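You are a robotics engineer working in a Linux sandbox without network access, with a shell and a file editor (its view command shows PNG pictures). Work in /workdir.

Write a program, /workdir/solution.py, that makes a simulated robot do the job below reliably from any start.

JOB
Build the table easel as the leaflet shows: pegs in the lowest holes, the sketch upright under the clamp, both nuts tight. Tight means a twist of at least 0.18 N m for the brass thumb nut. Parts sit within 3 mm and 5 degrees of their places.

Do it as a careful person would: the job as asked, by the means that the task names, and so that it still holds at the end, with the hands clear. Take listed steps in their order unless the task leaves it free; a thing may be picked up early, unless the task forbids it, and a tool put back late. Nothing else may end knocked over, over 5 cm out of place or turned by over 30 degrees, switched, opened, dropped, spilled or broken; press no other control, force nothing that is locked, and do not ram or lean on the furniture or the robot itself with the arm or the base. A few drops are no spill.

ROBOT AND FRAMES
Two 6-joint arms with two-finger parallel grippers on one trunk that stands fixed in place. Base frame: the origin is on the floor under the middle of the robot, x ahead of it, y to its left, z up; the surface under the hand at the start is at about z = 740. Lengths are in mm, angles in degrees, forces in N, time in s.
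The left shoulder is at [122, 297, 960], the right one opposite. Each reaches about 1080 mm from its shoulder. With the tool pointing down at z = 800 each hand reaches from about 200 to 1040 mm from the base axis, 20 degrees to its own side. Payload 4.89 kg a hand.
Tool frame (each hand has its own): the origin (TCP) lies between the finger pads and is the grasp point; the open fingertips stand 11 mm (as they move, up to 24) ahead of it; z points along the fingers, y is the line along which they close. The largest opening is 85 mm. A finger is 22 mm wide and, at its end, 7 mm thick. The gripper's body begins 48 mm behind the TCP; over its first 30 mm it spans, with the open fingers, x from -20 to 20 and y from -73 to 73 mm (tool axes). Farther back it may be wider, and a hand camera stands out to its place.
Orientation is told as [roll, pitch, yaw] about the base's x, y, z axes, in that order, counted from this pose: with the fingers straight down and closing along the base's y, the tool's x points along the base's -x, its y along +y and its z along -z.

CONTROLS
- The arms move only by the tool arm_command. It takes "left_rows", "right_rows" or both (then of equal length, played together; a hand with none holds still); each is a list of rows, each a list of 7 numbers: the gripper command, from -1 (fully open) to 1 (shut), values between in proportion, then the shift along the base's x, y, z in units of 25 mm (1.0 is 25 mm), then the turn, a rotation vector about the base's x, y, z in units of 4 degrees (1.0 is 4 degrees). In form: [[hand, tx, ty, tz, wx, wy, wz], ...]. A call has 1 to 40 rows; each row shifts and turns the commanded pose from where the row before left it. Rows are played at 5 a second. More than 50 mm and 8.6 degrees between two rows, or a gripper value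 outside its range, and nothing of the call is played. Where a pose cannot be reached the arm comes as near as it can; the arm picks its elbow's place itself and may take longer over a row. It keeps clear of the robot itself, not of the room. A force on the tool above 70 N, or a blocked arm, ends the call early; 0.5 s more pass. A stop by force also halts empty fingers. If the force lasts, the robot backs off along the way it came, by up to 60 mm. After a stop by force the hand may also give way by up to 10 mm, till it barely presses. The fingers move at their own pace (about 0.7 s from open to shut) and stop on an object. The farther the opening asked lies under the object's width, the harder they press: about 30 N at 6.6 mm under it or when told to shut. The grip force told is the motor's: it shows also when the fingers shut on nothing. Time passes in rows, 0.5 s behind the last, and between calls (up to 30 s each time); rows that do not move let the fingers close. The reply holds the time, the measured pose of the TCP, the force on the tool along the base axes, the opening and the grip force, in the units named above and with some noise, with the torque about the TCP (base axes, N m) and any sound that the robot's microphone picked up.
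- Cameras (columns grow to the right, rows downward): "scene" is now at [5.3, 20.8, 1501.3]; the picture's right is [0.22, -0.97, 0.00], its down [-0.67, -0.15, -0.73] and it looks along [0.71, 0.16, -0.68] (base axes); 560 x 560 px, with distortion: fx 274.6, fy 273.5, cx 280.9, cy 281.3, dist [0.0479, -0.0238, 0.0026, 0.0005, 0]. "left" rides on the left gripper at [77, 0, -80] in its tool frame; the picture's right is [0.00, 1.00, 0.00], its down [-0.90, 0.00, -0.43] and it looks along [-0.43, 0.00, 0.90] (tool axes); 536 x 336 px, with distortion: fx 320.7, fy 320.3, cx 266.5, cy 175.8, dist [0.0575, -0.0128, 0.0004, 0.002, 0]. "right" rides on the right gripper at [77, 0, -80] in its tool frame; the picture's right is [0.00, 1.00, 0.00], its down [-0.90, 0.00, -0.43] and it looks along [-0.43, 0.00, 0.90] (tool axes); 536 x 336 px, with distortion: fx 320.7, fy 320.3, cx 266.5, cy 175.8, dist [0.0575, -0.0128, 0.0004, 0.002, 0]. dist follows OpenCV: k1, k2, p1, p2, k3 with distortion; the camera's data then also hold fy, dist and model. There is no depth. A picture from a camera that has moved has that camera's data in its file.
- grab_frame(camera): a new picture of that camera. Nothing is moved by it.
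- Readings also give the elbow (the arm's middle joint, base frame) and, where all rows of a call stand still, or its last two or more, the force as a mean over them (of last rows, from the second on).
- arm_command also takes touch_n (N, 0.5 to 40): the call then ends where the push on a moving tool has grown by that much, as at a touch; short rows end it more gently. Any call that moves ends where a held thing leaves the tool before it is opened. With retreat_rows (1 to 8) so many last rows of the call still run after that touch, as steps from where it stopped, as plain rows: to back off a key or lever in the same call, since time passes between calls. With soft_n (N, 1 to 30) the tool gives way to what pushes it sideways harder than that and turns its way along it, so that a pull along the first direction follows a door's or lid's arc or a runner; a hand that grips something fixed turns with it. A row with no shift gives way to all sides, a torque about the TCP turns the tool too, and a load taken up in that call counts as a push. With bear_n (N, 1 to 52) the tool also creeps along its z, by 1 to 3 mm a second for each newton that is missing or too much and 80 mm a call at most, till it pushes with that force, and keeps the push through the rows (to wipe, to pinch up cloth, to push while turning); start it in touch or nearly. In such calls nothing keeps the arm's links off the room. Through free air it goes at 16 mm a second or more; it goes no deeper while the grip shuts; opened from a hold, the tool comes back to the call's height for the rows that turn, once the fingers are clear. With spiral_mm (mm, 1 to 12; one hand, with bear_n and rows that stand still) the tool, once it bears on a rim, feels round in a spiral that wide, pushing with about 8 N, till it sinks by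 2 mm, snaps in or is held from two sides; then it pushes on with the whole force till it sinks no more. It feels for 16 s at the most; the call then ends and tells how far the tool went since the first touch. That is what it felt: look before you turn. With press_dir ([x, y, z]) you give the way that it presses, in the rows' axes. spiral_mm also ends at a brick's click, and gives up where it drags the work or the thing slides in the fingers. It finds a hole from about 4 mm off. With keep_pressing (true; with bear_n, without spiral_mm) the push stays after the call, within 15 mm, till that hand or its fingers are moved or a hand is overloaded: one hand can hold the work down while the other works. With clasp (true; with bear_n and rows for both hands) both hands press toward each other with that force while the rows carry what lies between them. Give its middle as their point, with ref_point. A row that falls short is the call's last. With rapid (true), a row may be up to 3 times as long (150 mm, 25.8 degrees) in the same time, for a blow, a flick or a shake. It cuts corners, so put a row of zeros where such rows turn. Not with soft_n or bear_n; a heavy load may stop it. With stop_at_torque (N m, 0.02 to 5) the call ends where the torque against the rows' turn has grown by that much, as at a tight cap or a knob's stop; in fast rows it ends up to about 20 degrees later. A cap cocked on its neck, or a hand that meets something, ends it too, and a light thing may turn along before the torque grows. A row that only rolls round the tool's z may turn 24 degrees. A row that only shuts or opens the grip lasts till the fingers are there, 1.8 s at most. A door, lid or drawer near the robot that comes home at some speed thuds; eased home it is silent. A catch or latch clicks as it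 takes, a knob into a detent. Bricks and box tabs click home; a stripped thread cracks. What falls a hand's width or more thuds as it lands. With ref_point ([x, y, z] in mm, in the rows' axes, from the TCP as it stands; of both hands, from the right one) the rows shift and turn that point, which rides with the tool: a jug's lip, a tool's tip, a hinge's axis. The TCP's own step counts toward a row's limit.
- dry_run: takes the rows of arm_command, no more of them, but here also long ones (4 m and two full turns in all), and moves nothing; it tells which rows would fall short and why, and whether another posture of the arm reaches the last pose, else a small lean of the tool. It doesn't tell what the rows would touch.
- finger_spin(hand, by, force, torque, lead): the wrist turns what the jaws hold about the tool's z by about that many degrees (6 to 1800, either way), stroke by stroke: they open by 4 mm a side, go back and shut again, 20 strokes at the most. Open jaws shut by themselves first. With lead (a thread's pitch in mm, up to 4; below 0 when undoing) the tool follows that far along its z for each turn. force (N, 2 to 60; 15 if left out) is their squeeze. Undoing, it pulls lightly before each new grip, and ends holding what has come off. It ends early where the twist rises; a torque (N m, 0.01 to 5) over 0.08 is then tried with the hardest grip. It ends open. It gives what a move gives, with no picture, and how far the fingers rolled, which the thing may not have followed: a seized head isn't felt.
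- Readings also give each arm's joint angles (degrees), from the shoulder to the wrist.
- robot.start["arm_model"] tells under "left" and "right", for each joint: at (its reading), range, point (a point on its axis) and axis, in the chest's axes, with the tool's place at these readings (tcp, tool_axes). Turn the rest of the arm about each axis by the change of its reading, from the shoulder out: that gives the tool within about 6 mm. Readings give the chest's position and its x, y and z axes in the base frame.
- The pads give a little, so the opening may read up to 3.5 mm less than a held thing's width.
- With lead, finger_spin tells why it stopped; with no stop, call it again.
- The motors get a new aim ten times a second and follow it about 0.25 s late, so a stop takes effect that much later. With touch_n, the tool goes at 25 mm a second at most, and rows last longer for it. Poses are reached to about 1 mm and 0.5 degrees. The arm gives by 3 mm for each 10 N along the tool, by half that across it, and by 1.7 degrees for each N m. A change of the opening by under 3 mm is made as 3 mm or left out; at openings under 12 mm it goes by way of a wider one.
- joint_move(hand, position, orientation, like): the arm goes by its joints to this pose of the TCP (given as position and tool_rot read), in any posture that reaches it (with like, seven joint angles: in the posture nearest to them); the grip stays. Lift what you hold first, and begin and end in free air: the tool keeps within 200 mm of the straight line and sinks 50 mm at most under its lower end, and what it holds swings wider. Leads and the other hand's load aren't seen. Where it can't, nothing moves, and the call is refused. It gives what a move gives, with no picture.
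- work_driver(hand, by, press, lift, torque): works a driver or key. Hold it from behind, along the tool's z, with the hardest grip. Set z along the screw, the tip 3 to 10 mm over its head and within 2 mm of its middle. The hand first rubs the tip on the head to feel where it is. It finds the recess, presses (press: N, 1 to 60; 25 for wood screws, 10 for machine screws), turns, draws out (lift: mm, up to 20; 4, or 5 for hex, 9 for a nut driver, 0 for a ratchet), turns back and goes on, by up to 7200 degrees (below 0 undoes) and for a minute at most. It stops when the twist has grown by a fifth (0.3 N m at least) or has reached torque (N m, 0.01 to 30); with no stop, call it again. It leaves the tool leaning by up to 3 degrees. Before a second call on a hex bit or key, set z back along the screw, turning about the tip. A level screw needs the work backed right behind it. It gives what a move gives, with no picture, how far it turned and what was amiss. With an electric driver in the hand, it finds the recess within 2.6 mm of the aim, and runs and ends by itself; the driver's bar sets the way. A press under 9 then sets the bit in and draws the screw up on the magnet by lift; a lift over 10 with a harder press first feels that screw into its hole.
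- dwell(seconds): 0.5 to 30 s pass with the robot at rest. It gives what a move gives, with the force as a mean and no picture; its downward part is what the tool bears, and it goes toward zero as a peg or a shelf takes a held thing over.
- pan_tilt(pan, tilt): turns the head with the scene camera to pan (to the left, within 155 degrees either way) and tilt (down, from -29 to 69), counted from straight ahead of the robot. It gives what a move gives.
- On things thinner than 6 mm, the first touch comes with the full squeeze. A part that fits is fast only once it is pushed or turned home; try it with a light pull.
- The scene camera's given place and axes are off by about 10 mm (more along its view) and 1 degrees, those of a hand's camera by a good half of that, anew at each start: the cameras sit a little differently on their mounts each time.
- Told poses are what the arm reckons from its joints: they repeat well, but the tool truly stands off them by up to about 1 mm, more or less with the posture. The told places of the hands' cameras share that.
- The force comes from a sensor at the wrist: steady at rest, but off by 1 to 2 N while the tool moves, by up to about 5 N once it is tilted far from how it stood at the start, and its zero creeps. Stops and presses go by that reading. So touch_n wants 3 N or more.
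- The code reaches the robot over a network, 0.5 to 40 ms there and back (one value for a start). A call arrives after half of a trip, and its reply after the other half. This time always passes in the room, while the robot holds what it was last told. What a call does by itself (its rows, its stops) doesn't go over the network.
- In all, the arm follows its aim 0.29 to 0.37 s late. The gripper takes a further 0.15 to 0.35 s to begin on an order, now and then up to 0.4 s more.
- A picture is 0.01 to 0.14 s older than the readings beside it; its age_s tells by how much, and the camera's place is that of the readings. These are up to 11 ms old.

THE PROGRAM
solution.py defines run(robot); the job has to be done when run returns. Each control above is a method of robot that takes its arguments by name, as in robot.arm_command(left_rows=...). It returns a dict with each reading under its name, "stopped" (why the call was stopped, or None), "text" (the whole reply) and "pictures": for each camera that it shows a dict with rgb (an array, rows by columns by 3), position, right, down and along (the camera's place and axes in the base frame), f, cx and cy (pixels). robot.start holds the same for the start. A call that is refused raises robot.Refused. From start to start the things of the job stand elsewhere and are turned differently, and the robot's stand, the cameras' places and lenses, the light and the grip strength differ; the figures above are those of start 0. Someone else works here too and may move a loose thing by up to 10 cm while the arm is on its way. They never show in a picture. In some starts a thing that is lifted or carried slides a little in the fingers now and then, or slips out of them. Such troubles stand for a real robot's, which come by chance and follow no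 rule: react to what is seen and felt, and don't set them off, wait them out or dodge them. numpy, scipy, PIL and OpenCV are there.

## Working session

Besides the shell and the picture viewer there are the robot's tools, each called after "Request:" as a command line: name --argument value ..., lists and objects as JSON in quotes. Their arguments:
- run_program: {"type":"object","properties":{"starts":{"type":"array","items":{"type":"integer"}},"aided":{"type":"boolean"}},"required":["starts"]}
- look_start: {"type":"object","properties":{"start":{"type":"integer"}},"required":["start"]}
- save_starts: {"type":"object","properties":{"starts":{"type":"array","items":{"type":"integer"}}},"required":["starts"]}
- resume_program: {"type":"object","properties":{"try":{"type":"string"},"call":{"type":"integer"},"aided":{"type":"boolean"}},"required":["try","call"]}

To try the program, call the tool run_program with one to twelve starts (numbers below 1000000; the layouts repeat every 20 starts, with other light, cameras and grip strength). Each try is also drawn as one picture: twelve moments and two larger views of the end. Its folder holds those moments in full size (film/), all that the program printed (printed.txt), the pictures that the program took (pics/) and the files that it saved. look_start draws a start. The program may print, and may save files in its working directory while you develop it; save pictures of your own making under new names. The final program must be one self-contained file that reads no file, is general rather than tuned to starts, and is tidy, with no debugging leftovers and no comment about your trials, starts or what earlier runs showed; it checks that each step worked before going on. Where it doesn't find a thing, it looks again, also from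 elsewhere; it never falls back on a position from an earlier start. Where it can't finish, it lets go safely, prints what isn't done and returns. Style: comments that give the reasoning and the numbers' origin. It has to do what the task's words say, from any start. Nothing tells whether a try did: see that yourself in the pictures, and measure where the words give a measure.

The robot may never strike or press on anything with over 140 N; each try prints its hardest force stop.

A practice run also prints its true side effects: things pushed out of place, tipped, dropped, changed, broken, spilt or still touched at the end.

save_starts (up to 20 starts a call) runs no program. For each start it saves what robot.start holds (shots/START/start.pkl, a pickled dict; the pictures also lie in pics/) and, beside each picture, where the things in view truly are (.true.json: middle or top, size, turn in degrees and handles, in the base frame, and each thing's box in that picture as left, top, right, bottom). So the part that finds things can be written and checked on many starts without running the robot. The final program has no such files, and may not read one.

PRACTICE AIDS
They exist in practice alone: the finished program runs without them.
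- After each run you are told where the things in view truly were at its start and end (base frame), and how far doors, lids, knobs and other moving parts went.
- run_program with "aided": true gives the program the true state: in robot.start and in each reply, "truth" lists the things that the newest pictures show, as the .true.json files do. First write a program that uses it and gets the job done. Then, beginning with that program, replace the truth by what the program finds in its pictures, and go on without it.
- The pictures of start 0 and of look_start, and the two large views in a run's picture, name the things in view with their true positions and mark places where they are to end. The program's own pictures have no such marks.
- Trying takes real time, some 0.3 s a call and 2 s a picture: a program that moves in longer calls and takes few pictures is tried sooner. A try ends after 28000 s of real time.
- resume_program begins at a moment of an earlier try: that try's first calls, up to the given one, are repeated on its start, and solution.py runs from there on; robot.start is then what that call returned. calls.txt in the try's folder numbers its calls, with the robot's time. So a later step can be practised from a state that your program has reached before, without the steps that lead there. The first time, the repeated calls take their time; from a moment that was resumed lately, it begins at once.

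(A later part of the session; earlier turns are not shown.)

```bash
cd /workdir/dev && sed -n 228,272p p9_job.py; cat p8_hands.py
```

```text
        """Go through the steps in thought, with the base at that pose. Yields for each the
        room as it will then be and the result of best_way. The skipped things are left out."""
        stage = copy.copy(self)
        stage.base = Thing("base", base_pose)
        stage.things = [stage.base] + [t for t in self.things if t is not self.base and t not in skip]
        for kind, place in STEPS:
            if stage.loose(kind):
                among, hold, thing = stage.best_way(kind, place)
                yield stage, among, hold, thing
                stage.things.remove(thing)
            stage.things.append(Thing(kind, base_pose @ place))
            stage.things[-1].place = place

    def base_spot(self):
        """Where to build: facing the robot and about 600 mm ahead, as the arms hardly reach
        the nuts beyond 700. Costs are in mm from there. Parts in the way can be laid aside;
        the block, the canvas and the leaflet stay where they are."""
        others = [(t, t.footprint()) for t in self.things if t is not self.base]
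        wishes = [(shift(x, y, self.table) @ rz(yaw - 90), 0) for x in range(540, 730, 10)
                  for y in range(-160, 170, 10) for yaw in range(-30, 31, 10)] + [(self.base.pose, -60)]
        options = []
        for pose, cost in wishes:
            x, y, askew = pose[0, 3], pose[1, 3], abs(wrap(heading(pose[:3, 0]) + 90))
            cost += 0.5 * abs(x - 600) + 2 * max(x - 680, 0) + 0.2 * abs(y) + 0.5 * askew + 5 * max(askew - 30, 0)
            patch = Thing("base", pose).footprint(0 if pose is self.base.pose else 15)
            in_way = [t for t, other in others if overlap(patch, other)]
            if inset(self.top, cv2.boxPoints(patch)).min() > 0 and all(t.kind in LIGHT for t in in_way):
                options.append((cost + 40 * len(in_way), pose, in_way))
        best, tried = (np.inf, None, None), []
        for cost, pose, in_way in sorted(options, key=lambda option: option[0]):
            if cost >= best[0] or len(tried) == 14:
                break
            if all(distance + 2 * angle > 45 for distance, angle in (gap(pose, other) for other in tried)):
                tried.append(pose)
                for _, among, hold, thing in self.rehearse(pose, in_way):
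                    # A washer laid on the bare table is hard to take up again.
                    cost += 4 * max(-hold.merit - 6, 0) if hold else 50 if among and thing.kind != "washer" else 250
                    if cost >= best[0]:
                        break
                log("  spot", pose[:2, 3], round(heading(pose[:3, 0]) + 90), len(in_way), cost, thing.kind)  #DEV
                best = min(best, (cost, pose, in_way), key=lambda option: option[0])
        if best[1] is None:
            raise Trouble("there is no room for the base")
        return best[1:]



# ---------------------------------------------------------------------------
# Taking things and setting them down.
# ---------------------------------------------------------------------------
HOVER = 55.0        # the hand stops this high over a grip, where its camera sees the thing
ENOUGH, AMPLE = 4.0, 14.0       # clearances: the least that is taken, and the most that counts


class Grip:
    """The tool's pose in a thing's frame.

    The fingers come down the floor's z and close along its y; their lowest corner ends at
    its origin. lean tips the hand about the closing line, above 0 with the camera up. cant
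    tips it sideways, which gains 4 mm of reach a degree; the thing then rights itself
    between the pads. cost says how much less the grip is liked, in mm of clearance.
    """

    def __init__(self, floor, width, lean, cant, cost):
        lean_lift, cant_lift = np.abs(np.sin(np.radians([lean, cant]))) * [11, width / 2 + 12]
        tips = floor @ shift(0, 0, lean_lift + cant_lift)
        hand = DOWN @ ry(lean) @ shift(0, 0, -tip_reach(width))
        self.tool, self.entry = tips @ hand, tips @ rx(cant) @ hand
        self.width, self.cost = width, cost
        self.builds = cost < 10     # the dearer ones only serve to bring a thing nearer


def all_round(step):
    return [rz(a) for a in range(0, 360, step)]


@functools.lru_cache(maxsize=None)
def grips(kind):
    """The fingertips stay 1.5 mm over what a thing lies on."""
    def plain(floor, width, cost=0, cants=(0, -8, 8)):
        return [(floor @ way, width, lean, cant, cost + abs(lean) / 8 + abs(cant) / 2)
                for way in all_round(180) for lean in (0, -18, 18, -35, 35) for cant in cants]

    def along_post(z, half):
        return shift(0, half - 1.5, z) @ rx(90) @ rz(90)

    table = {
        "base": plain(SOCKETS @ shift(0, 0, -29), 38, cants=[0]),
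        # The hand leans towards the stud, so that it is above the foot when the upright
        # stands, and the camera sees the foot. The less it leans, the lower it must hold.
        "upright": [(rz(a) @ along_post(z, half), width, lean, 0, cost)
                    for a, half, width in ((0, 8, 22), (90, 11, 16))
                    for z, lean, cost in ((96, 52, 0), (82, 40, 1), (70, 28, 3))]
        + plain(along_post(120, 8), 22, 10) + plain(rz(90) @ along_post(120, 11), 16, 10),
        # Leaning, the hand is above the peg's axis at the hole, with the camera looking down on it.
        "peg": [(shift(6, 0, 23), 13.8, -22, 0, 0), (shift(5, 0, 22), 13.8, -40, 0, 3),
                (shift(0.3, 0, 21), 13.8, -62, 0, 6), (shift(0, 0, 24), 13.8, 0, 0, 10),
                (shift(-5, 0, 22), 13.8, 40, 0, 10), (shift(5.4, 0, 30) @ ry(-90), 13.8, 0, 0, 10)],
        # The hand cannot pass between the uprights, so it holds the ledge outside them.
        "ledge": [(shift(86 * side, -9, 1.5) @ rz(90 - 90 * side * np.sign(lean)), 50, lean, 0, cost)
                  for side in (-1, 1) for lean, cost in ((48, 0), (58, 2), (-38, 4))] + plain(shift(0, -9, 1.5), 50, 10),
        "canvas": plain(shift(0, 0, CANVAS[2] - 26), CANVAS[1], cants=[0]),
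        "clamp": plain(shift(0, -9, -3.5), 50),
        "rail": plain(shift(0, 0, 1.5), 24),
        # The fingers pass the washer on both sides of its ridge. Leaning, the pads take it
        # near their lower corners.
        "washer": [(shift(0, 0, -3), 21, 0, 0, 0), (shift(-5, 0, -4), 21, 22, 0, 2), (shift(5, 0, -4), 21, -22, 0, 3)],
        "nut": [(shift(0, 0, 2), 26.5, 0, 0, 0), (shift(0, 0, 2), 26.5, 25, 0, 10)],
        "cup": [(shift(0, 0, 22), 47, lean, 0, abs(lean) / 3) for lean in (0, -15, 15)],
    }
    return [Grip(way @ floor, *rest) for floor, *rest in table[kind] for way in likenesses(kind)]


def likenesses(kind):
    """The turns after which a thing is as before."""
    return all_round(15 if kind == "washer" else 30 if kind in ROUND else 180 if kind in ("upright", "rail") else 360)


Hold = collections.namedtuple("Hold", "merit arm grip opening place source", defaults=[None] * 3)


class Hands(Room):
    def park(self, arm):
        if gap(arm.aim, arm.rest)[0] > 20:
            self.travel(arm, arm.rest)

    def loose(self, kind=None):
        return [t for t in self.things if t.place is None and t.kind in ([kind] if kind else MOVABLE)]

    def holds(self, thing, pose, among=None, but=()):
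        """The ways to take a thing that rests at the pose, or to set it down there, best
        first; among: only these ways. Wide fingers forgive more, narrow ones fit in gaps."""
        found = []
        for arm in self.arms:
            obstacles = self.obstacles(arm, [thing, *but], [self.other(arm).rest])
            choice = [Hold(-g.cost, arm, g) for g in grips(thing.kind)] if among is None else among
            for hold in (h for h in choice if h.arm is arm):
                poses = [moved(pose @ hold.grip.entry, (0, 0, dz)) for dz in (0, 25, HOVER)]
                if poses[0][2, 2] > -0.4 or self.room_along(arm, poses[:1], obstacles, hold.grip.width, close=True) < ENOUGH:
                    continue
                options = []
                for spare, cost in ((22, 0), (14, 2), (9, 5)):
                    width = hold.grip.width + spare
                    room = self.room_along(arm, poses, obstacles, width, close=True, enough=ENOUGH)
                    if room >= ENOUGH:
                        options.append((min(room, AMPLE) - cost + self.ease(arm, poses[2]), width))
                    if room == -np.inf or room >= AMPLE:
                        break
                if options:
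                    merit, width = max(options)
                    found.append(hold._replace(merit=hold.merit + merit - AMPLE, opening=min(width, hold.opening or 85)))
        return sorted(found, key=lambda hold: -hold.merit)

    @staticmethod
    def ease(arm, T):
        """0 for a pose well inside the joints' ranges and on the arm's own side, else less."""
        return min(arm.slack(arm.posture(T)[0]) - 30, 0) / 6 + min(arm.sign * T[1, 3], 0) / 100

    def free_spots(self, thing, keep_off=()):
        """Poses in which the thing could rest as it does now, with 25 mm of bare table round
        it; those in easy reach and near to it come first."""
        here = thing.middle()
        lowered = moved(thing.pose, (-here[0], -here[1], self.table - thing.outline()[:, 2].min()))
        taken = [t.footprint() for t in self.things if t is not thing] + list(keep_off)
        grid = sorted(itertools.product(range(420, 860, 30), range(-540, 570, 30)),
                      key=lambda p: abs(p[0] - 600) + 0.3 * abs(abs(p[1]) - 250) + 0.3 * np.hypot(*(p - here[:2])))
        for (x, y), yaw in itertools.product(grid, (0, 180, 90, -90, 45, -45, 135, -135)):
            trial = Thing(thing.kind, shift(x, y) @ rz(yaw) @ lowered)
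            patch = trial.footprint(25)
            if inset(self.top, cv2.boxPoints(patch)).min() > 10 and not any(overlap(patch, t) for t in taken):
                yield trial.pose

    def shift_to(self, thing, spots, wanted=None):
        """Move a thing to the first of the spots that a hand can take it to, and where
        wanted(pose) holds."""
        first = self.holds(thing, thing.pose)
        for spot in itertools.islice(spots if first else (), 400):
            holds = self.holds(thing, spot, first)
            if holds and (wanted is None or wanted(spot)):
                self.take(thing, holds[0])
                self.set_down(holds[0].arm, spot)
                return True
        return False

    def sight(self, arm, thing):
        """Find a resting thing exactly in a new picture."""
        view = arm.look()
        move, edges = fit([view], [thing], shift(*thing.middle()), CLOSE_UP, self.solids([thing]), (14, 8, 4, 2.5))
        log("sight", thing.kind, untwist(inv(shift(*thing.middle())) @ move @ shift(*thing.middle())), edges)  #DEV
        shot("sight_" + thing.kind, view, [Thing(thing.kind, move @ thing.pose)], self.solids([thing]))  #DEV
        if edges < 0.5:
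            raise Trouble("the %s is not where it was" % thing.kind)
        thing.pose = move @ thing.pose

    def take(self, thing, hold):
        arm, grip = hold.arm, hold.grip
        log("take", thing.kind, arm.side, "merit %.1f cost %.1f opening %d" % (hold.merit, grip.cost, hold.opening))  #DEV
        self.park(self.other(arm))
        arm.opening = hold.opening
        self.travel(arm, moved(thing.pose @ grip.entry, (0, 0, HOVER)))
        self.sight(arm, thing)
        target = thing.pose @ grip.entry
        arm.way_out = moved(target, (0, 0, HOVER))
        arm.play(between(arm.aim, moved(target, (0, 0, HOVER - 5))) + between(arm.way_out, target, 5)[1:], touch_n=5)
        log("  down", untwist(inv(target) @ arm.pose), arm.force, arm.reply["stopped"], extra(arm))  #DEV
        off = untwist(inv(target) @ arm.pose)
        if np.linalg.norm(off[:3]) > 3.5:
            raise Trouble("the fingers met something on the way down to the " + thing.kind)
        arm.jaws(0)
        log("  shut", untwist(inv(target) @ arm.pose), arm.width, arm.squeeze, arm.force)  #DEV
        if not -3.5 < arm.width - grip.width < 2:
            arm.jaws(hold.opening)
            raise Trouble("the fingers did not close on the " + thing.kind)
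        # The pads centre and square the thing; only a miss in their own plane remains.
        arm.gripped = thing.held = inv(grip.tool @ twist(off * [1, 0, 1, 0, 1, 0]))
        arm.load, arm.hold = thing, hold._replace(source=thing.pose)
        if arm.line(arm.way_out, 12):
            raise Trouble("the %s did not come up" % thing.kind)
        arm.way_out = None

    def in_hand(self, arm, view):
        """Measure how the load lies between the pads. The camera sees their plane edge-on, so
        it tells the load's tilt to 2 degrees only and its depth to 1.5 mm. The grip tells more,
        as the load rested level at a known height, unless the picture shows that it has slid."""
        thing = arm.load
        if arm.width < arm.hold.grip.width - 3.5:
            arm.lost = True
            raise Trouble("the %s has slipped out of the fingers" % thing.kind)
        screens = self.solids([thing])
        up = (arm.gripped @ inv(arm.hold.source))[:3, 2]
        pads = arm.pose @ shift(0, 0, 12) @ ry(np.degrees(np.arctan2(up[0], up[2])))

        def trial(sigma, slide=(0, 0, 0)):
            pose = pads @ shift(slide[0], 0, slide[1]) @ ry(slide[2]) @ inv(pads) @ arm.pose @ arm.gripped
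            move, edges = fit([view], [Thing(thing.kind, pose)], pads, sigma, screens, (12, 6, 3, 2.5))
            return edges, move @ pose

        edges, pose = trial((1.5, 0.3, 0.25, 0.1, 0.08, 0.2))
        slides = [(0, 0, 0)] + [size * step for size in (-12, -6, 6, 12) for step in np.eye(3)]
        best, slid = max((trial((3, 0.3, 3, 0.2, 4, 0.2), slide) for slide in slides), key=lambda found: found[0])
        log("  in hand", untwist(inv(pads) @ pose @ inv(arm.pose @ arm.gripped) @ pads), edges, "loose", untwist(inv(pads) @ slid @ inv(arm.pose @ arm.gripped) @ pads)[[0, 2, 4]], best)  #DEV
        if best > max(edges + 0.15, 0.5):
            log("  SLID")  #DEV
            pose = slid
            arm.gripped = inv(arm.pose) @ slid
        thing.held = inv(arm.pose) @ pose

    def let_go(self, arm, way_out, spare=12):
        arm.jaws(arm.hold.grip.width + spare)
        self.solids()
        arm.load.held = None
        arm.load, arm.way_out = None, way_out
        arm.line(way_out, 12)
        arm.way_out = None

    def set_down(self, arm, spot):
        thing = arm.load
        self.travel(arm, moved(spot @ inv(thing.held), (0, 0, HOVER - 15)))
        self.in_hand(arm, arm.look())
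        target = spot @ inv(thing.held)
        arm.way_out = moved(target, (0, 0, HOVER))
        arm.play(between(arm.aim, moved(target, (0, 0, 25)), 8) + between(moved(target, (0, 0, 25)), moved(target, (0, 0, 4)), 4)
                 + between(moved(target, (0, 0, 4)), moved(target, (0, 0, -6)), 1), touch_n=4)
        log("  set down", arm.pose[:3, 3] - target[:3, 3], arm.force, arm.reply["stopped"])  #DEV
        if arm.pose[2, 3] > target[2, 3] + 6:
            raise Trouble("the %s met something on the way down" % thing.kind)
        self.let_go(arm, arm.way_out)


def overlap(a, b):
    return cv2.rotatedRectangleIntersection(a, b)[0] > 0
```

```bash
cd /workdir/dev && cat p7_sight.py p4_fit.py
```

```text
# ---------------------------------------------------------------------------
# Finding things: by colour in a plan of the table, then exactly by their edges.
# ---------------------------------------------------------------------------
TEAL, GREY, WOOD, DARK, BRASS, UNKNOWN = range(6)
# How far a resting thing's pose may be off, in mm and degrees. From afar, its height is better
# taken from what it lies on; close up, the arm's own error of up to 1 mm shows in it.
FROM_AFAR = (10, 10, 1e-3, 1e-3, 1e-3, 5)
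CLOSE_UP = (10, 10, 0.7, 1e-3, 1e-3, 5)

# Kind: colour, the heights it may lie at, and the ways it can rest. The first of each is
# how the kit is laid out; the others count once the thing has fallen or is missed.
# Big things come first, as what they cover is left out of the search for the next.
LOOKS = {
    "base": (WOOD, [0], [shift()]),
    "leaflet": (GREY, [0], [shift()]),
    "canvas": (GREY, [8, 0], [shift(), rx(90), rx(-90)]),
    "block": (DARK, [0], [shift()]),
    "ledge": (WOOD, [0], [shift(), rx(173), rx(90), rx(-90)]),
    "clamp": (WOOD, [0], [shift(), FLIP, rx(90), rx(-90)]),
    "upright": (WOOD, [0], [ry(90) @ rz(90), ry(90)]),
    "rail": (WOOD, [0], [shift(), rx(90)]),
    "cup": (GREY, [0], [shift(), FLIP, ry(90)]),
    "nut": (BRASS, [20, 0], [shift(), FLIP]),
    "washer": (BRASS, [28, 19, 0], [shift()]),
    "peg": (DARK, [0, PLATE], [shift(), ry(90)]),
}


def colours(view):
    """Each pixel's colour class. Against the table top, the first two tints are about
    (0.32, 0) for white and steel, (0.52, -0.33) for beech, (0.56, -0.22) for walnut and
    (0.58, -0.8) for brass; beech is lighter than the table and walnut darker."""
    red, blue, light = np.moveaxis(view.tints() - view.arm.teal, 2, 0)
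    warm = (red > 0.2) & (blue < -0.22 * red)
    return np.select([view.blind, warm & (blue < -0.55), warm & (light > -0.15), warm, red > 0.18],
                     [UNKNOWN, BRASS, WOOD, DARK, GREY], TEAL).astype(np.uint8)


def share(traces):
    """The share of the edge points that have a step within a pixel."""
    miss = np.concatenate([t.miss for t in traces])
    return (np.abs(miss) < 1).sum() / (len(miss) + 3)


def fit(views, things, pivot, sigma, screens=(), reaches=(8, 4, 2.5)):
    """The move, along and about the pivot's axes, that lays the things on their edges
    together, and the share of the edges that are then met."""
    def move(x):
        return pivot @ twist(x) @ inv(pivot)

    pairs = list(itertools.product(views, things))
    x, traces = adjust([(v, t.shape, [*screens, *(s for o in things if o is not t for s in o.solids())]) for v, t in pairs],
                       lambda x: [inv(v.pose) @ move(x) @ t.pose for v, t in pairs], sigma, reaches)
    return move(x), share(traces)


def sketch_seen(views, pose):
    """From -1 to 1: whether the canvas's front shows the yellow lemons over the blue band.
    Its edges look the same from all sides, so this tells its front and its top."""
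    votes = []
    for view in views:
        if unit(apply(inv(pose), view.pose[:3, 3]))[1] < -0.2:
            blue = view.tints()[..., 1] - view.arm.teal[1]
            for xs, z, low, high in (((-35, -20, 15, 30), 52, -9, -0.4), ((-80, -70, 70, 80), 9, 0.15, 9)):
                uv = view.project(apply(pose, [(x, -8, z) for x in xs]))
                votes += [low < blue[int(v), int(u)] < high for u, v in uv[view.shows(uv)]]
    return (2 * sum(votes) - len(votes)) / (len(votes) + 2)


def figure(kind, rest):
    """A resting thing from above: its pose under the middle of its biggest solid's top,
    and that top's length, width and height."""
    if kind == "leaflet":       # it slopes, so only the strip along its foot is at one height
        return shift(0, -20, 0), 425, 40, 10
    solids = placed(SHAPES[kind], rest)
    floor = min(corners(*s)[:, 2].min() for s in solids)
    points = corners(*max(solids, key=lambda s: round(np.prod(s[1]))))
    length, width = np.ptp(points[:, :2], axis=0)
    if kind in ROUND and abs(rest[2, 2]) > 0.9:     # from the inscribed square to one of equal area
        length = width = 1.26 * width
    return moved(rest, [*-points[:, :2].mean(0), -floor]), length, width, points[:, 2].max() - floor


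class Plan:
    """The table from above, pieced together from several views."""
    CELL = 2.0
    XS, YS = np.arange(300, 1260, CELL), np.arange(-760, 840, CELL)

    def __init__(self, views, table):
        self.views, self.table = views, table
        self.labels = [colours(v) for v in views]
        # The table top is the hull of the biggest teal patch; all beside it is left out.
        patches, n = ndimage.label(ndimage.binary_opening(self.layer({TEAL: 1}, 0) > 0.5, iterations=3))
        if not n:
            raise Trouble("the table is not in view")
        cells = np.argwhere(patches == 1 + np.bincount(patches.ravel())[1:].argmax())
        self.top = cv2.convexHull(cells.astype(np.int32))[:, 0] * self.CELL + [self.XS[0], self.YS[0]]
        for view, label in zip(views, self.labels):
            hits = view.at_height(np.indices(label.shape[::-1]).T, table)
            label[(inset(self.top, hits[:, :2]) < 0).reshape(label.shape)] = UNKNOWN

    def layer(self, worth, height):
        """For each cell at that height, the mean worth of the colours that the views show."""
        worth = np.array([worth.get(colour, 0) for colour in range(UNKNOWN + 1)], np.float32)
        coarse = [axis.reshape(-1, 8).mean(1) for axis in (self.XS, self.YS)]
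        grid = np.stack(np.meshgrid(*coarse, self.table + height, indexing="ij"), -1).reshape(-1, 3)
        votes, seen = 0.0, 0.0
        for view, label in zip(self.views, self.labels):
            uv = view.project(grid).astype(np.float32).reshape(len(coarse[0]), -1, 2)
            cells = cv2.remap(label, cv2.resize(uv, (len(self.YS), len(self.XS))), None, cv2.INTER_NEAREST,
                              borderValue=UNKNOWN)
            votes, seen = votes + worth[cells], seen + (cells != UNKNOWN)
        return (votes / (seen + 0.2)).astype(np.float32)

    def search(self, colour, length, width, height):
        """Up to four places where a patch of that colour and size stands out from a 6 mm band
        round it, each with a score that is 1 for a full patch on the bare table."""
        layer = self.layer({TEAL: -0.5, DARK: -0.5 * (colour == BRASS), colour: 0.5}, height)
        space = min(2 + 0.1 * width, 8)
        sizes = [tuple(int((s + 2 * g) / self.CELL) | 1 for s in (width, length)) for g in (0, space, space + 6)]
        areas = np.prod(sizes, axis=1).astype(np.float32)
        side = int(np.hypot(*layer.shape))
        peaks = []
        for yaw in np.arange(0, 180, 4) if length > 1.3 * width else [0]:
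            M = cv2.getRotationMatrix2D((layer.shape[1] / 2, layer.shape[0] / 2), -yaw, 1)
            M[:, 2] += (side - np.array(layer.shape[::-1])) / 2
            turned = cv2.warpAffine(layer, M, (side, side))
            inner, middle, outer = (cv2.boxFilter(turned, -1, s, normalize=False) for s in sizes)
            scores = inner / areas[0] - (outer - middle) / (areas[2] - areas[1])
            for _ in range(4):
                _, score, _, at = cv2.minMaxLoc(scores)
                cv2.circle(scores, at, sizes[1][0], -1, -1)
                j, i = cv2.invertAffineTransform(M) @ [*at, 1]
                peaks.append((score, shift(self.XS[0] + i * self.CELL, self.YS[0] + j * self.CELL, self.table) @ rz(yaw)))
        peaks.sort(key=lambda peak: -peak[0])
        kept = []
        for score, place in peaks:
            if score > max(0.12, 0.75 * peaks[0][0]) and all(gap(place, other)[0] > 0.5 * length for _, other in kept):
                kept.append((score, place))
        return kept[:4]

    def candidates(self, kind, anywhere):
        """Likely poses of a thing: the patch's score and place, and the pose under it."""
        colour, heights, rests = LOOKS[kind]
        for lift, rest in itertools.product(*([heights, rests] if anywhere else [heights[:1], rests[:1]])):
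            under, length, width, height = figure(kind, rest)
            for score, place in self.search(colour, length, width, lift + height):
                for yaw in (0, 180) if length > 1.3 * width else [0]:
                    yield score, place @ rz(yaw) @ shift(0, 0, lift), under

    def find(self, kind, screens, anywhere=False):
        """The best candidate's merit, from 0 to 1, and its pose."""
        best = 0, None
        for score, place, under in self.candidates(kind, anywhere):
            move, edges = fit(self.views, [Thing(kind, place @ under)], place, FROM_AFAR, screens)
            pose = move @ place @ under
            merit = np.sqrt(score * edges) + (0.2 * sketch_seen(self.views, pose) if kind == "canvas" else 0)
            best = max(best, (merit, pose), key=lambda found: found[0])
        return best

    def brass(self, pose):
        """How much of a 12 mm square, 6 mm over the pose, shows brass."""
        i, j = ((pose[:2, 3] - [self.XS[0], self.YS[0]]) / self.CELL).astype(int)
        return self.layer({BRASS: 1}, pose[2, 3] + 6 - self.table)[i - 3:i + 4, j - 3:j + 4].mean()

    def strike_out(self, thing):
        """Leave out of further searches what a found thing accounts for."""
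        for view, label in zip(self.views, self.labels):
            own = True if thing.kind in ("leaflet", "canvas", "holder", "cup") else label == LOOKS[thing.kind][0]
            label[view.covered(thing.solids(), 3) & own] = UNKNOWN


def inset(polygon, points):
    """How far each point lies inside a convex polygon that runs anticlockwise."""
    inward = unit(np.roll(polygon, -1, 0) - polygon)[:, ::-1] * [-1, 1]
    return (points @ inward.T - (polygon * inward).sum(1)).min(1)


def calibrate(arm, views, base, screens=()):
    """Measure the camera's mount and the base's pose together from views of the base, and
    in a second round also from the finger pads, which tie the camera to the TCP. Each view
    may be off by the arm's own error: 0.5 mm and 0.1 degrees. Returns the base's pose and
    the share of its edges that were met."""
    for reaches in ((20, 14, 8, 4, 2.5), (5, 2.5, 2.5)):
        pads = [copy.copy(v) for v in views if len(reaches) == 3]
        for view in pads:
            view.blind = np.zeros_like(view.blind)

        def base_at(x):
            return base @ shift(*x[6:9]) @ rz(x[9])

        def poses(x):
            camera = arm.mount @ twist(x[:6])
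            return [inv(v.tool @ twist(slip) @ camera) @ base_at(x)
                    for v, slip in zip(views, x[10:].reshape(-1, 6))] + [inv(camera)] * len(pads)

        sightings = [(v, SHAPES["base"], screens) for v in views]
        sightings += [(v, pad_shape(v.width), ()) for v in pads]
        sigma = [5, 5, 8, 0.8, 0.8, 0.8, 10, 10, 1.5, 3] + [0.5, 0.5, 0.5, 0.1, 0.1, 0.1] * len(views)
        x, traces = adjust(sightings, poses, sigma, reaches)
        base, arm.mount = base_at(x), arm.mount @ twist(x[:6])
        for view in views:
            view.hang()
    return base, share(traces[:len(views)])


# ---------------------------------------------------------------------------
# Pictures, and fitting a shape's edges to them.
# ---------------------------------------------------------------------------
class View:
    """A hand camera's picture, with its lens and its pose."""

    def __init__(self, picture, arm):
        self.rgb = np.asarray(picture["rgb"])
        self.size = np.array(self.rgb.shape[1::-1])
        self.f = np.array([picture["f"], picture.get("fy", picture["f"])])
        self.c = np.array([picture["cx"], picture["cy"]])
        self.dist = np.asarray(picture.get("dist", np.zeros(5)), float)
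        self.arm, self.tool, self.width = arm, arm.pose, arm.width
        self.load = []      # the boxes of what the hand held, once that is measured
        self.hang()
        # Brightness and two colour differences. Colour weighs double: it tells things
        # apart, while brightness also steps at shadows.
        r, g, b = np.moveaxis(cv2.GaussianBlur(self.rgb.astype(np.float32), (0, 0), 0.6), 2, 0)
        self.tones = np.dstack([(r + g + b) / 3, r - g, 0.5 * (r + g) - b])

    def hang(self):
        """Set the pose by the arm's camera mount, and mark the pixels that show the fingers.
        The camera's told place strays from the told TCP by about 2 mm, whichever way the
        hand is turned. The fingers go by the TCP, so the camera is hung on that."""
        self.pose = self.tool @ self.arm.mount
        self.blind = self.covered([(self.tool @ T, half) for T, half in finger_boxes(self.width)], 3)

    def covered(self, solids, border):
        """The pixels that the boxes cover, with a border."""
        mask = np.zeros(self.rgb.shape[:2], np.uint8)
        for solid in solids:
            points = apply(inv(self.pose), corners(*solid))
            if points[:, 2].min() > 10:
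                cv2.fillConvexPoly(mask, cv2.convexHull(self.pixels(points).astype(np.int32)), 1)
        return cv2.dilate(mask, np.ones((2 * border + 1,) * 2, np.uint8)) > 0

    def tints(self):
        """Logarithms of red over green, blue over green and green. A camera's colour cast
        and gain only add a constant to each."""
        r, g, b = np.moveaxis(np.log(cv2.GaussianBlur(self.rgb.astype(np.float32), (0, 0), 0.8) + 4), 2, 0)
        return np.dstack([r - g, b - g, g])

    def pixels(self, in_camera):
        x, y = (in_camera[:, :2] / np.maximum(in_camera[:, 2:], 1.0)).T
        k1, k2, p1, p2, k3 = self.dist
        r2 = np.minimum(x * x + y * y, 2.5)
        radial = 1 + r2 * (k1 + r2 * (k2 + r2 * k3))
        return np.c_[x * radial + 2 * p1 * x * y + p2 * (r2 + 2 * x * x),
                     y * radial + p1 * (r2 + 2 * y * y) + 2 * p2 * x * y] * self.f + self.c

    def project(self, points):
        return self.pixels(apply(inv(self.pose), np.reshape(points, (-1, 3))))

    def shows(self, uv, border=3):
        ok = ((uv > border) & (uv < self.size - 1 - border)).all(1)
        ok[ok] = ~self.blind[uv[ok, 1].round().astype(int), uv[ok, 0].round().astype(int)]
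        return ok

    def rays(self, uv):
        lens = np.array([[self.f[0], 0, self.c[0]], [0, self.f[1], self.c[1]], [0, 0, 1]])
        p = cv2.undistortPoints(np.reshape(uv, (-1, 1, 2)).astype(float), lens, self.dist).reshape(-1, 2)
        return unit(np.c_[p, np.ones(len(p))] @ self.pose[:3, :3].T)

    def at_height(self, uv, z):
        rays = self.rays(uv)
        return self.pose[:3, 3] + rays * ((z - self.pose[2, 3]) / rays[:, 2:])

    def steps(self, uv, normal, reach):
        """The steepness of the picture along each normal, every half pixel."""
        offsets = np.arange(-reach - 1, reach + 1.01, 0.5)
        tangent = normal[:, ::-1] * [-1, 1]
        profile = 0
        for side in (-1.2, 0, 1.2):
            grid = (uv + side * tangent)[:, None] + offsets[:, None] * normal[:, None]
            profile = profile + cv2.remap(self.tones, grid.astype(np.float32), None, cv2.INTER_CUBIC,
                                          borderMode=cv2.BORDER_REPLICATE) / 3
        return offsets[2:-2], np.linalg.norm(profile[:, 4:] - profile[:, :-4], axis=2) / 2


class Trace:
    """The edge points of one shape in one picture, each with the steps found near it."""
    FAINT = 2.5     # grey levels a pixel: wood grain and the cameras' noise stay under this

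    def __init__(self, view, shape, in_camera, screens=()):
        self.view = view
        eye = inv(in_camera)[:3, 3]
        points, tangents = shape.seen_from(eye)
        cam = apply(in_camera, points)
        uv = view.pixels(cam)
        along = view.pixels(apply(in_camera, points + 0.5 * tangents)) - uv
        keep = (cam[:, 2] > 30) & view.shows(uv) & (np.linalg.norm(along, axis=1) * cam[:, 2] > 0.15 * view.f[0])
        keep[keep] = ~hidden(points[keep], eye, shape.solids)
        keep[keep] = ~hidden(apply(view.pose, cam[keep]), view.pose[:3, 3], [*screens, *view.load], 0.8)
        self.points, self.uv = points[keep], uv[keep]
        self.normal = unit(along[keep])[:, ::-1] * [-1, 1]

    def search(self, reach):
        """Keep the three steepest steps within reach of each point."""
        self.found = np.full((len(self.uv), 3), 1e3)
        self.steep = np.zeros((len(self.uv), 3))
        if len(self.uv):
            offsets, s = self.view.steps(self.uv, self.normal, reach)
            a, b, c = s[:, :-2], s[:, 1:-1], s[:, 2:]
            peaks = np.where((b >= a) & (b > c) & (b > self.FAINT), b, 0)
            where = offsets[1:-1] + 0.25 * (a - c) / np.minimum(a - 2 * b + c, -1e-6)
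            best = np.argsort(-peaks, 1)[:, :3]
            self.steep = np.take_along_axis(peaks, best, 1)
            self.found = np.where(self.steep > 0, np.take_along_axis(where, best, 1), 1e3)
        return self

    def across(self, in_camera):
        return ((self.view.pixels(apply(in_camera, self.points)) - self.uv) * self.normal).sum(1)

    def match(self, across, scale):
        """Each point's distance to its likeliest step, and a weight that discounts strays."""
        miss = self.found - across[:, None]
        weight = self.steep / (self.steep + 8) / (1 + (miss / scale) ** 2) ** 2
        best = weight.argmax(1)[:, None]
        return np.take_along_axis(miss, best, 1)[:, 0], np.take_along_axis(weight, best, 1)[:, 0]


def adjust(sightings, poses, sigma, reaches=(8, 4, 2.5)):
    """Fit parameters so that shapes meet the edges in pictures.

    sightings: (view, shape, screens) each; poses(x): each shape's pose in its
    camera's frame; sigma: how far each parameter may be off beforehand.
    Returns the parameters and the last traces with their misses.
    """
    sigma = np.asarray(sigma, float)
    x = np.zeros(len(sigma))
    for reach in reaches:
        traces = [Trace(view, shape, T, screens).search(reach)
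                  for (view, shape, screens), T in zip(sightings, poses(x))]

        def across(at):
            return [t.across(T) for t, T in zip(traces, poses(at))]

        start, x0 = np.concatenate(across(x)), x.copy()
        slope = np.array([(np.concatenate(across(x + 0.01 * e)) - start) / 0.01 for e in np.eye(len(x))]).T
        cuts = np.cumsum([len(t.uv) for t in traces])[:-1]
        for scale in np.geomspace(0.8 * reach, 0.25 * reach, 6):
            now = np.split(start + slope @ (x - x0), cuts)
            miss, weight = map(np.concatenate, zip(*[t.match(a, scale) for t, a in zip(traces, now)]))
            # Neighbouring points share their errors, so each counts as good to 1 px only.
            normal = slope.T @ (slope * weight[:, None]) + np.diag(sigma ** -2)
            x = x + np.linalg.solve(normal, slope.T @ (weight * miss) - x / sigma ** 2)
    for t, a in zip(traces, across(x)):
        t.miss = t.match(a, 1.0)[0]
    return x, traces
```

```bash
cd /workdir/dev && cat p5_arm.py p6_room.py
```

```text
# ---------------------------------------------------------------------------
# One arm: its kinematics, the room it takes, and its moves.
# ---------------------------------------------------------------------------
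DOWN = np.diag([-1.0, 1.0, -1.0, 1.0])      # the tool at roll = pitch = yaw = 0
CAMERA = shift(77, 0, -80)                  # the hand camera's mount in the tool frame
CAMERA[:3, :3] = np.array([Y, unit((-0.903, 0, -0.43)), unit((-0.43, 0, 0.903))]).T


class Trouble(Exception):
    """A step did not work out; the text says how."""


def tip_reach(width):
    """How far the fingertips stand ahead of the TCP: 11 mm open, 24 mm nearly shut,
    swinging on 57 mm links in between."""
    return 24 - 57 + np.sqrt(57 ** 2 - (width / 2 - 6.3) ** 2)


def finger_boxes(width):
    """Pad, finger and knuckle on each side, as boxes in the tool frame."""
    tip, y = tip_reach(width), width / 2
    return [(shift(0, side * (y + dy), tip + dz), np.array(half)) for side in (-1, 1)
            for dy, dz, half in ((3.7, -19, (11, 3.7, 19)), (10, -22, (8, 4, 17)), (16, -53, (18, 16, 18)))]


def pad_shape(width):
    """The edges of the finger pads' inner faces, short of their rounded corners."""
    s, tip = Shape(), tip_reach(width)
    for side in (-1, 1):
        y = side * (width / 2 + 0.1)
        for x in (-11, 11):
            s.edge((x, y, tip - 32), (x, y, tip - 4), -side * Y, step=1.5)
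        s.edge((-8, y, tip), (8, y, tip), -side * Y, step=1.5)
        s.edge((11, y + side * 1.0, tip - 1.2), (11, y + side * 6.2, tip - 1.2), X, step=0.5)
    return s


@functools.lru_cache(maxsize=64)
def hand_balls(width):
    """The gripper as balls (x, y, z, radius) in the tool frame."""
    tip, y = tip_reach(width), width / 2
    balls = [(0, 0, -68, 22), (0, 0, -108, 40), (0, 0, -140, 42), (0, 0, -185, 42),   # body and flange
             (-42, 0, -88, 17), (-42, 0, -106, 17), (55, 0, -100, 10), (81, 0, -89, 20)]  # boxes, camera
    for side in (-1, 1):
        balls += [(x, side * (y + 3.5), tip - back, 3.5) for x in (-7.5, 0, 7.5) for back in (3.5, 12, 22)]
        balls += [(0, side * (y + 8), tip - 14, 7), (0, side * (y + 8), tip - 26, 8), (0, side * 25, -68, 21)]
        for x in (-7, 7):
            balls += [(x, side * (y + 14), tip - 46, 12), (x, side * (38 + 0.28 * width), -50 - 0.1 * width, 12),
                      (x, side * (46 + 0.17 * width), -66 - 0.12 * width, 12)]
    return np.array(balls)


def between(A, B, step=25.0, angle=7.0, spin=0):
    """Poses from A (left out) to B: the TCP goes straight, the tool's axis swings the short
    way, and the tool rolls about that axis, by spin whole turns more than it must."""
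    axis = np.cross(A[:3, 2], B[:3, 2])
    swing = np.degrees(np.arctan2(np.linalg.norm(axis), A[:3, 2] @ B[:3, 2]))
    axis = axis / (np.linalg.norm(axis) + 1e-12)
    roll = heading((inv(turn(axis * swing) @ A) @ B)[:3, 0]) + 360 * spin
    n = max(1, int(np.ceil(max(np.linalg.norm(B[:3, 3] - A[:3, 3]) / step, np.hypot(swing, roll) / angle))))
    poses = []
    for t in np.arange(1, n + 1) / n:
        T = turn(axis * swing * t) @ A @ rz(roll * t)
        T[:3, 3] = (1 - t) * A[:3, 3] + t * B[:3, 3]
        poses.append(T)
    return poses


def angle_about(axis, a, b):
    a, b = a - axis * (a @ axis), b - axis * (b @ axis)
    return np.degrees(np.arctan2(axis @ np.cross(a, b), a @ b))


class Arm:
    def __init__(self, robot, side):
        self.robot, self.side = robot, side
        self.sign = 1 if side == "left" else -1
        model = robot.start["arm_model"][side]
        chest = shift(*robot.start["chest position"])
        chest[:3, :3] = np.array(robot.start["chest axes"]).T
        used = [0, 1, 3, 4, 5, 6]       # the model's third joint is a fixed dummy
        self.at = np.array(model["at"])[used]
        self.range = np.array(model["range"])[used]
        self.points = apply(chest, np.array(model["point"])[used])
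        self.axes = unit(np.array(model["axis"])[used] @ chest[:3, :3].T)
        self.tool = shift(*model["tcp"])
        self.tool[:3, :3] = np.array(model["tool_axes"]).T
        self.tool = chest @ self.tool
        self.mount = CAMERA             # the camera's pose in the tool frame, until it is measured
        self.teal = None                # the tints of the table top in this camera
        self.opening = 85.0             # as asked for
        self.rest = shift(470, 460 * self.sign, 1160) @ DOWN    # where it waits, clear of the work
        self.load = self.hold = None    # the thing in the fingers, and how it was taken
        self.gripped = None             # its pose in the tool frame, going by the grip alone
        self.lost = False               # whether it has slipped out
        self.way_out = None             # in close quarters: the pose to back straight out to
        self.read(robot.start)
        self.aim = self.pose

    def read(self, reply):
        self.reply = reply
        heard(self)  #DEV
        self.pose = Rotation.from_euler("xyz", reply[self.side + "_tool_rot"], degrees=True).as_rotvec(degrees=True)
        self.pose = shift(*reply[self.side + "_position"]) @ turn(self.pose) @ DOWN
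        self.force = np.array(reply.get(self.side + "_mean force", reply[self.side + "_contact_force"]), float)
        self.torque = np.array(reply[self.side + "_ft_torque"], float)
        self.width = float(reply[self.side + "_width"])
        self.squeeze = float(reply[self.side + "_gripper_force"])
        return reply

    def posture(self, T):
        """Joint angles for a tool pose, with the elbow and wrist bent as at the start, and
        the points along the arm; None where the pose is out of reach."""
        up, lift, _, _, cross, roll = self.axes
        p = self.points
        wrist0 = p[5] + roll * ((p[4] - p[5]) @ roll)       # where the last two axes meet
        wrist = apply(T @ inv(self.tool), wrist0)
        offset, out = (wrist0 - p[0]) @ lift, (wrist - p[0])[:2]
        if np.linalg.norm(out) < abs(offset) + 80:
            return None
        pan = (heading(out) + np.degrees(np.arccos(offset / np.linalg.norm(out))) - heading(lift)) * up[2]
        swivel = shift(*p[0]) @ turn(up * pan) @ shift(*-p[0])
        T, wrist = inv(swivel) @ T, apply(inv(swivel), wrist)
        z0, z = self.tool[:3, 2], T[:3, 2]
        if abs(z @ lift) > 0.94:        # within 20 degrees of the wrist's singular pose
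            return None
        pitch = angle_about(lift, np.cross(lift, z0), np.cross(lift, z))
        tilt = turn(lift * pitch)
        bend = angle_about(cross, z0, tilt[:3, :3].T @ z)
        spin = angle_about(roll, self.tool[:3, 0], (tilt @ turn(cross * bend))[:3, :3].T @ T[:3, 0])
        fore_end = wrist + apply(tilt, p[3] - wrist0)
        upper, fore, span = (v - lift * (v @ lift) for v in (p[2] - p[1], p[3] - p[2], fore_end - p[1]))
        a, b, c = (np.linalg.norm(v) for v in (upper, fore, span))
        if not abs(a - b) < c < a + b:
            return None
        elbow = np.degrees(np.arccos((c * c - a * a - b * b) / (2 * a * b))) - angle_about(lift, upper, fore)
        shoulder = angle_about(lift, upper + apply(turn(lift * elbow), fore), span)
        change = np.array([pan, shoulder, elbow, (pitch - shoulder - elbow) * (self.axes[3] @ lift), bend, spin])
        middle = self.range.mean(1)
        q = middle + wrap(self.at + change - middle)
        knee = p[1] + apply(turn(lift * shoulder), p[2] - p[1])
        chain = [knee + lift * ((p[3] - p[2]) @ lift), fore_end, wrist + apply(tilt, p[4] - wrist0), wrist]
        return q, apply(swivel, chain)

    def slack(self, q):
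        """Degrees left to the nearest joint stop. A straight elbow counts as one from 12
        degrees before: there the model's 6 mm of doubt matter."""
        return min((q - self.range[:, 0] - [0, 0, 10, 0, 0, 0]).min(), (self.range[:, 1] - q).min())

    def balls(self, T, width, chain):
        """Hand, wrist and forearm as balls in the base frame."""
        hand = hand_balls(width)
        links = [np.c_[np.linspace(a, b, n), np.full(n, 52.0)]
                 for a, b, n in zip(chain, chain[1:], (8, 3, 3))]
        return np.vstack([np.c_[apply(T, hand[:, :3]), hand[:, 3]]] + links)

    def rows(self, poses):
        rows, last = [], self.aim
        for T in poses:
            rows.append([1 - self.opening / 42.5, *(T[:3, 3] - last[:3, 3]) / 25, *rotvec_of(T @ inv(last)) / 4])
            last = T
        return [[float(v) for v in row] for row in rows]

    def play(self, poses, **options):
        """Run through the poses; returns why the arm stopped early, or None."""
        for i in range(0, len(poses), 40):
            chunk = poses[i:i + 40]
            reply = self.read(self.robot.arm_command(**{self.side + "_rows": self.rows(chunk)}, **options))
            self.aim = chunk[-1]
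            # A push bends the arm by up to 0.3 mm a newton; any more is a shortfall.
            off, askew = gap(self.aim, self.pose)
            short = off > 6 + 0.35 * np.linalg.norm(self.force) or askew > 4
            if reply["stopped"] or short or "bear_n" in options:
                self.aim = self.pose
            if self.load and "left the tool" in str(reply["stopped"]):
                self.lost = True
                raise Trouble("the %s has slipped out of the fingers" % self.load.kind)
            if reply["stopped"] or (short and "bear_n" not in options):
                return reply["stopped"] or "the arm fell short"
        return None

    def line(self, T, step=25.0, rest=0, **options):
        """Go straight to T, then stand for some rows, which gives a mean force."""
        return self.play(between(self.aim, T, step) + [T] * rest, **options)

    def settle(self, T):
        """Go to T and take out the millimetre by which the arm stops off its aim."""
        aim = T
        for _ in range(4):
            stopped = self.line(aim, 5, rest=1)
            miss = T[:3, 3] - self.pose[:3, 3]
            if stopped or not 0.3 < np.linalg.norm(miss) < 3:
                break
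            aim = moved(aim, miss)
        return stopped

    def jaws(self, opening):
        self.opening = float(np.clip(opening, 0, 85))
        self.play([self.aim] * 3)

    def look(self):
        return keep(View(self.robot.grab_frame(camera=self.side)["pictures"][self.side], self))  #DEV
        return View(self.robot.grab_frame(camera=self.side)["pictures"][self.side], self)


# ---------------------------------------------------------------------------
# What stands where, and ways for an arm between those things.
# ---------------------------------------------------------------------------
class Thing:
    def __init__(self, kind, pose, shape=None):
        self.kind, self.pose = kind, pose
        self.shape = shape or SHAPES[kind]
        self.held = None        # its pose in the tool frame while it is carried
        self.place = None       # its pose in the base's frame once it is built in

    def solids(self):
        return placed(self.shape, self.pose)

    def hull(self):
        """Points on its solids' edges, in its own frame, at most 15 mm apart."""
        points = []
        for pose, half in self.shape.solids:
            grid = [np.linspace(-h, h, 2 + int(h / 7.5)) for h in half]
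            cloud = np.array(list(itertools.product(*grid)))
            points.append(apply(pose, cloud[(np.abs(cloud) > half - 1e-6).sum(1) >= 2]))
        return np.vstack(points)

    def outline(self):
        return np.vstack([corners(*solid) for solid in self.solids()])

    def middle(self):
        return (self.outline().min(0) + self.outline().max(0)) / 2

    def footprint(self, border=0):
        centre, size, angle = cv2.minAreaRect(self.outline()[:, :2].astype(np.float32))
        return centre, (size[0] + 2 * border, size[1] + 2 * border), angle


class Obstacles:
    """Boxes, balls and the table top, for measuring how near an arm comes to them."""

    def __init__(self, solids, balls, table):
        solids = solids + [(shift(0, 0, table - 100), np.array([2000.0, 2000.0, 100.0]))]
        back = np.array([inv(pose) for pose, _ in solids])
        self.axes, self.origins = back[:, :3, :3].reshape(-1, 3).T, back[:, :3, 3].ravel()
        self.half = np.ravel([half for _, half in solids])
        self.balls = np.reshape(balls, (-1, 4))

    def gaps(self, balls):
        out = (np.abs(balls[:, :3] @ self.axes + self.origins) - self.half).reshape(len(balls), -1, 3)
        to_boxes = np.sqrt((np.maximum(out, 0) ** 2).sum(2).min(1))
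        to_balls = (cdist(balls[:, :3], self.balls[:, :3]) - self.balls[:, 3]).min(1, initial=np.inf)
        return np.minimum(to_boxes, to_balls) - balls[:, 3]


class Room:
    def __init__(self, robot):
        self.arms = [Arm(robot, "left"), Arm(robot, "right")]
        self.table = 740.0      # as the task tells it, until the cameras have measured it
        self.top = None         # the table top's outline
        self.things = []

    def other(self, arm):
        return self.arms[arm is self.arms[0]]

    def solids(self, but=()):
        """The boxes of all things; those in a hand are first moved to where it is now."""
        for arm in self.arms:
            if arm.load:
                arm.load.pose = arm.pose @ arm.load.held
        return [s for t in self.things if t not in but for s in t.solids()]

    def obstacles(self, arm, but=(), other_at=None):
        """All that is in an arm's way, with the other arm where it is, or at the given poses."""
        other, balls = self.other(arm), []
        for pose in other_at or [other.pose]:
            posture = other.posture(pose)
            if posture:     # with 6 mm for the doubt in the arms' model
                balls += [b + [0, 0, 0, 6] for b in other.balls(pose, other.width, posture[1]) if b[3] > 7.5]
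        return Obstacles(self.solids([arm.load, *but]), balls, self.table)

    def room_along(self, arm, poses, obstacles, width=None, load=None, close=False, enough=-np.inf):
        """The least clearance along the poses; -inf where the arm cannot follow them.
        load: points that ride along, in the tool frame. close: the fingertips are meant to
        come near and their place is well known, so their clearance counts four times."""
        least, last = np.inf, None
        for T in poses:
            posture = arm.posture(T)
            if posture is None or arm.slack(posture[0]) < 3:
                return -np.inf
            if last is not None and np.abs(posture[0] - last).max() > 60:     # across a joint's stop
                return -np.inf
            last = posture[0]
            balls = arm.balls(T, max(arm.width, arm.opening) if width is None else width, posture[1])
            if load is not None:
                balls = np.vstack([balls, np.c_[apply(T, load), np.zeros(len(load))]])
            least = min(least, (obstacles.gaps(balls) * np.where(close & (balls[:, 3] < 9), 4, 1)).min())
            if least < enough:
                break
        return least

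    def route(self, arm, goal, but=(), start=None):
        """Poses that lead to the goal clear of everything: straight if that is free, else
        lifted, else by way of the open air in front of the arm's shoulder."""
        start = arm.aim if start is None else start
        obstacles = self.obstacles(arm, but)
        load = None if arm.load is None else apply(arm.load.held, arm.load.hull())
        ends = [self.room_along(arm, [T], obstacles, load=load) for T in (start, goal)]
        if ends[1] <= 0:
            return None

        def raised(T):
            return [T, T @ shift(0, 0, -70)] + [moved(T, (0, 0, dz)) for dz in (60, 130, 210, 300) if T[2, 3] + dz < self.table + 520]

        hubs = [None]
        for x, y, z in ((520, 250, 400), (520, 0, 420), (480, 380, 250), (650, 250, 480), (400, 200, 300)):
            for T in (start, goal, DOWN):
                hubs.append(T.copy())
                hubs[-1][:3, 3] = x, arm.sign * y, self.table + z
        ways = [[T for T in (start, a, hub, b, goal) if T is not None]
                for a in raised(start) for b in raised(goal) for hub in hubs]
        ways.sort(key=lambda w: np.linalg.norm(np.diff([T[:3, 3] for T in w], axis=0), axis=1).sum() + 150 * len(w))
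        legs = {}

        def leg(A, B, margin):
            """25 mm is kept in the open; next to an end, nearly what the end itself has."""
            for T, room in zip((start, goal), ends):
                if np.allclose(A, T) or np.allclose(B, T):
                    margin = min(margin, room - 2)
            key = A.tobytes(), B.tobytes(), margin
            if key not in legs:
                legs[key] = [] if np.allclose(A, B) else None
                for spin in (0, 1, -1) if legs[key] is None else ():
                    poses = between(A, B, 20, 6, spin)
                    if self.room_along(arm, [A] + poses, obstacles, load=load, enough=margin) >= margin:
                        legs[key] = between(A, B, 40, 8, spin)
                        break
            return legs[key]

        for margin in (25, 10):
            for way in ways:
                poses = []
                for A, B in zip(way, way[1:]):
                    part = leg(A, B, margin)
                    if part is None:
                        break
                    poses += part + part[-1:]       # a row's rest keeps the corner from being cut
                else:
                    return poses or [goal]
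        return None

    def guard_allows(self, arm, poses, busy):
        """Whether the robot's own guard, which keeps the arms wider apart than their shapes
        need, lets one arm go through the poses and then the other through the busy ones."""
        other = self.other(arm)
        poses = [moved(poses[0], (0, 150 * arm.sign, 150))] + poses
        reply = arm.robot.dry_run(**{arm.side + "_rows": arm.rows(poses + poses[-1:] * len(busy)),
                                     other.side + "_rows": other.rows([other.aim] * len(poses) + busy)})
        log("  guard", reply["text"][:150])  #DEV
        return not any(key.endswith("would fall short") for key in reply)

    def travel(self, arm, goal, but=()):
        poses = self.route(arm, goal, but)
        if poses is None:
            raise Trouble("no free way for the %s arm" % arm.side)
        stopped = arm.play(poses)
        if stopped:
            raise Trouble("the %s arm stopped on its way: %s" % (arm.side, stopped))
        # A stop or a press leaves the robot's own aim unknown by some mm. In free air the
        # pose shows it again, to the 1 mm and 0.5 degrees within which poses are reached.
        off, askew = gap(arm.aim, arm.pose)
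        log("  arrived", off, askew)  #DEV
        if off > 1.2 or askew > 0.5:
            arm.aim = arm.pose
```

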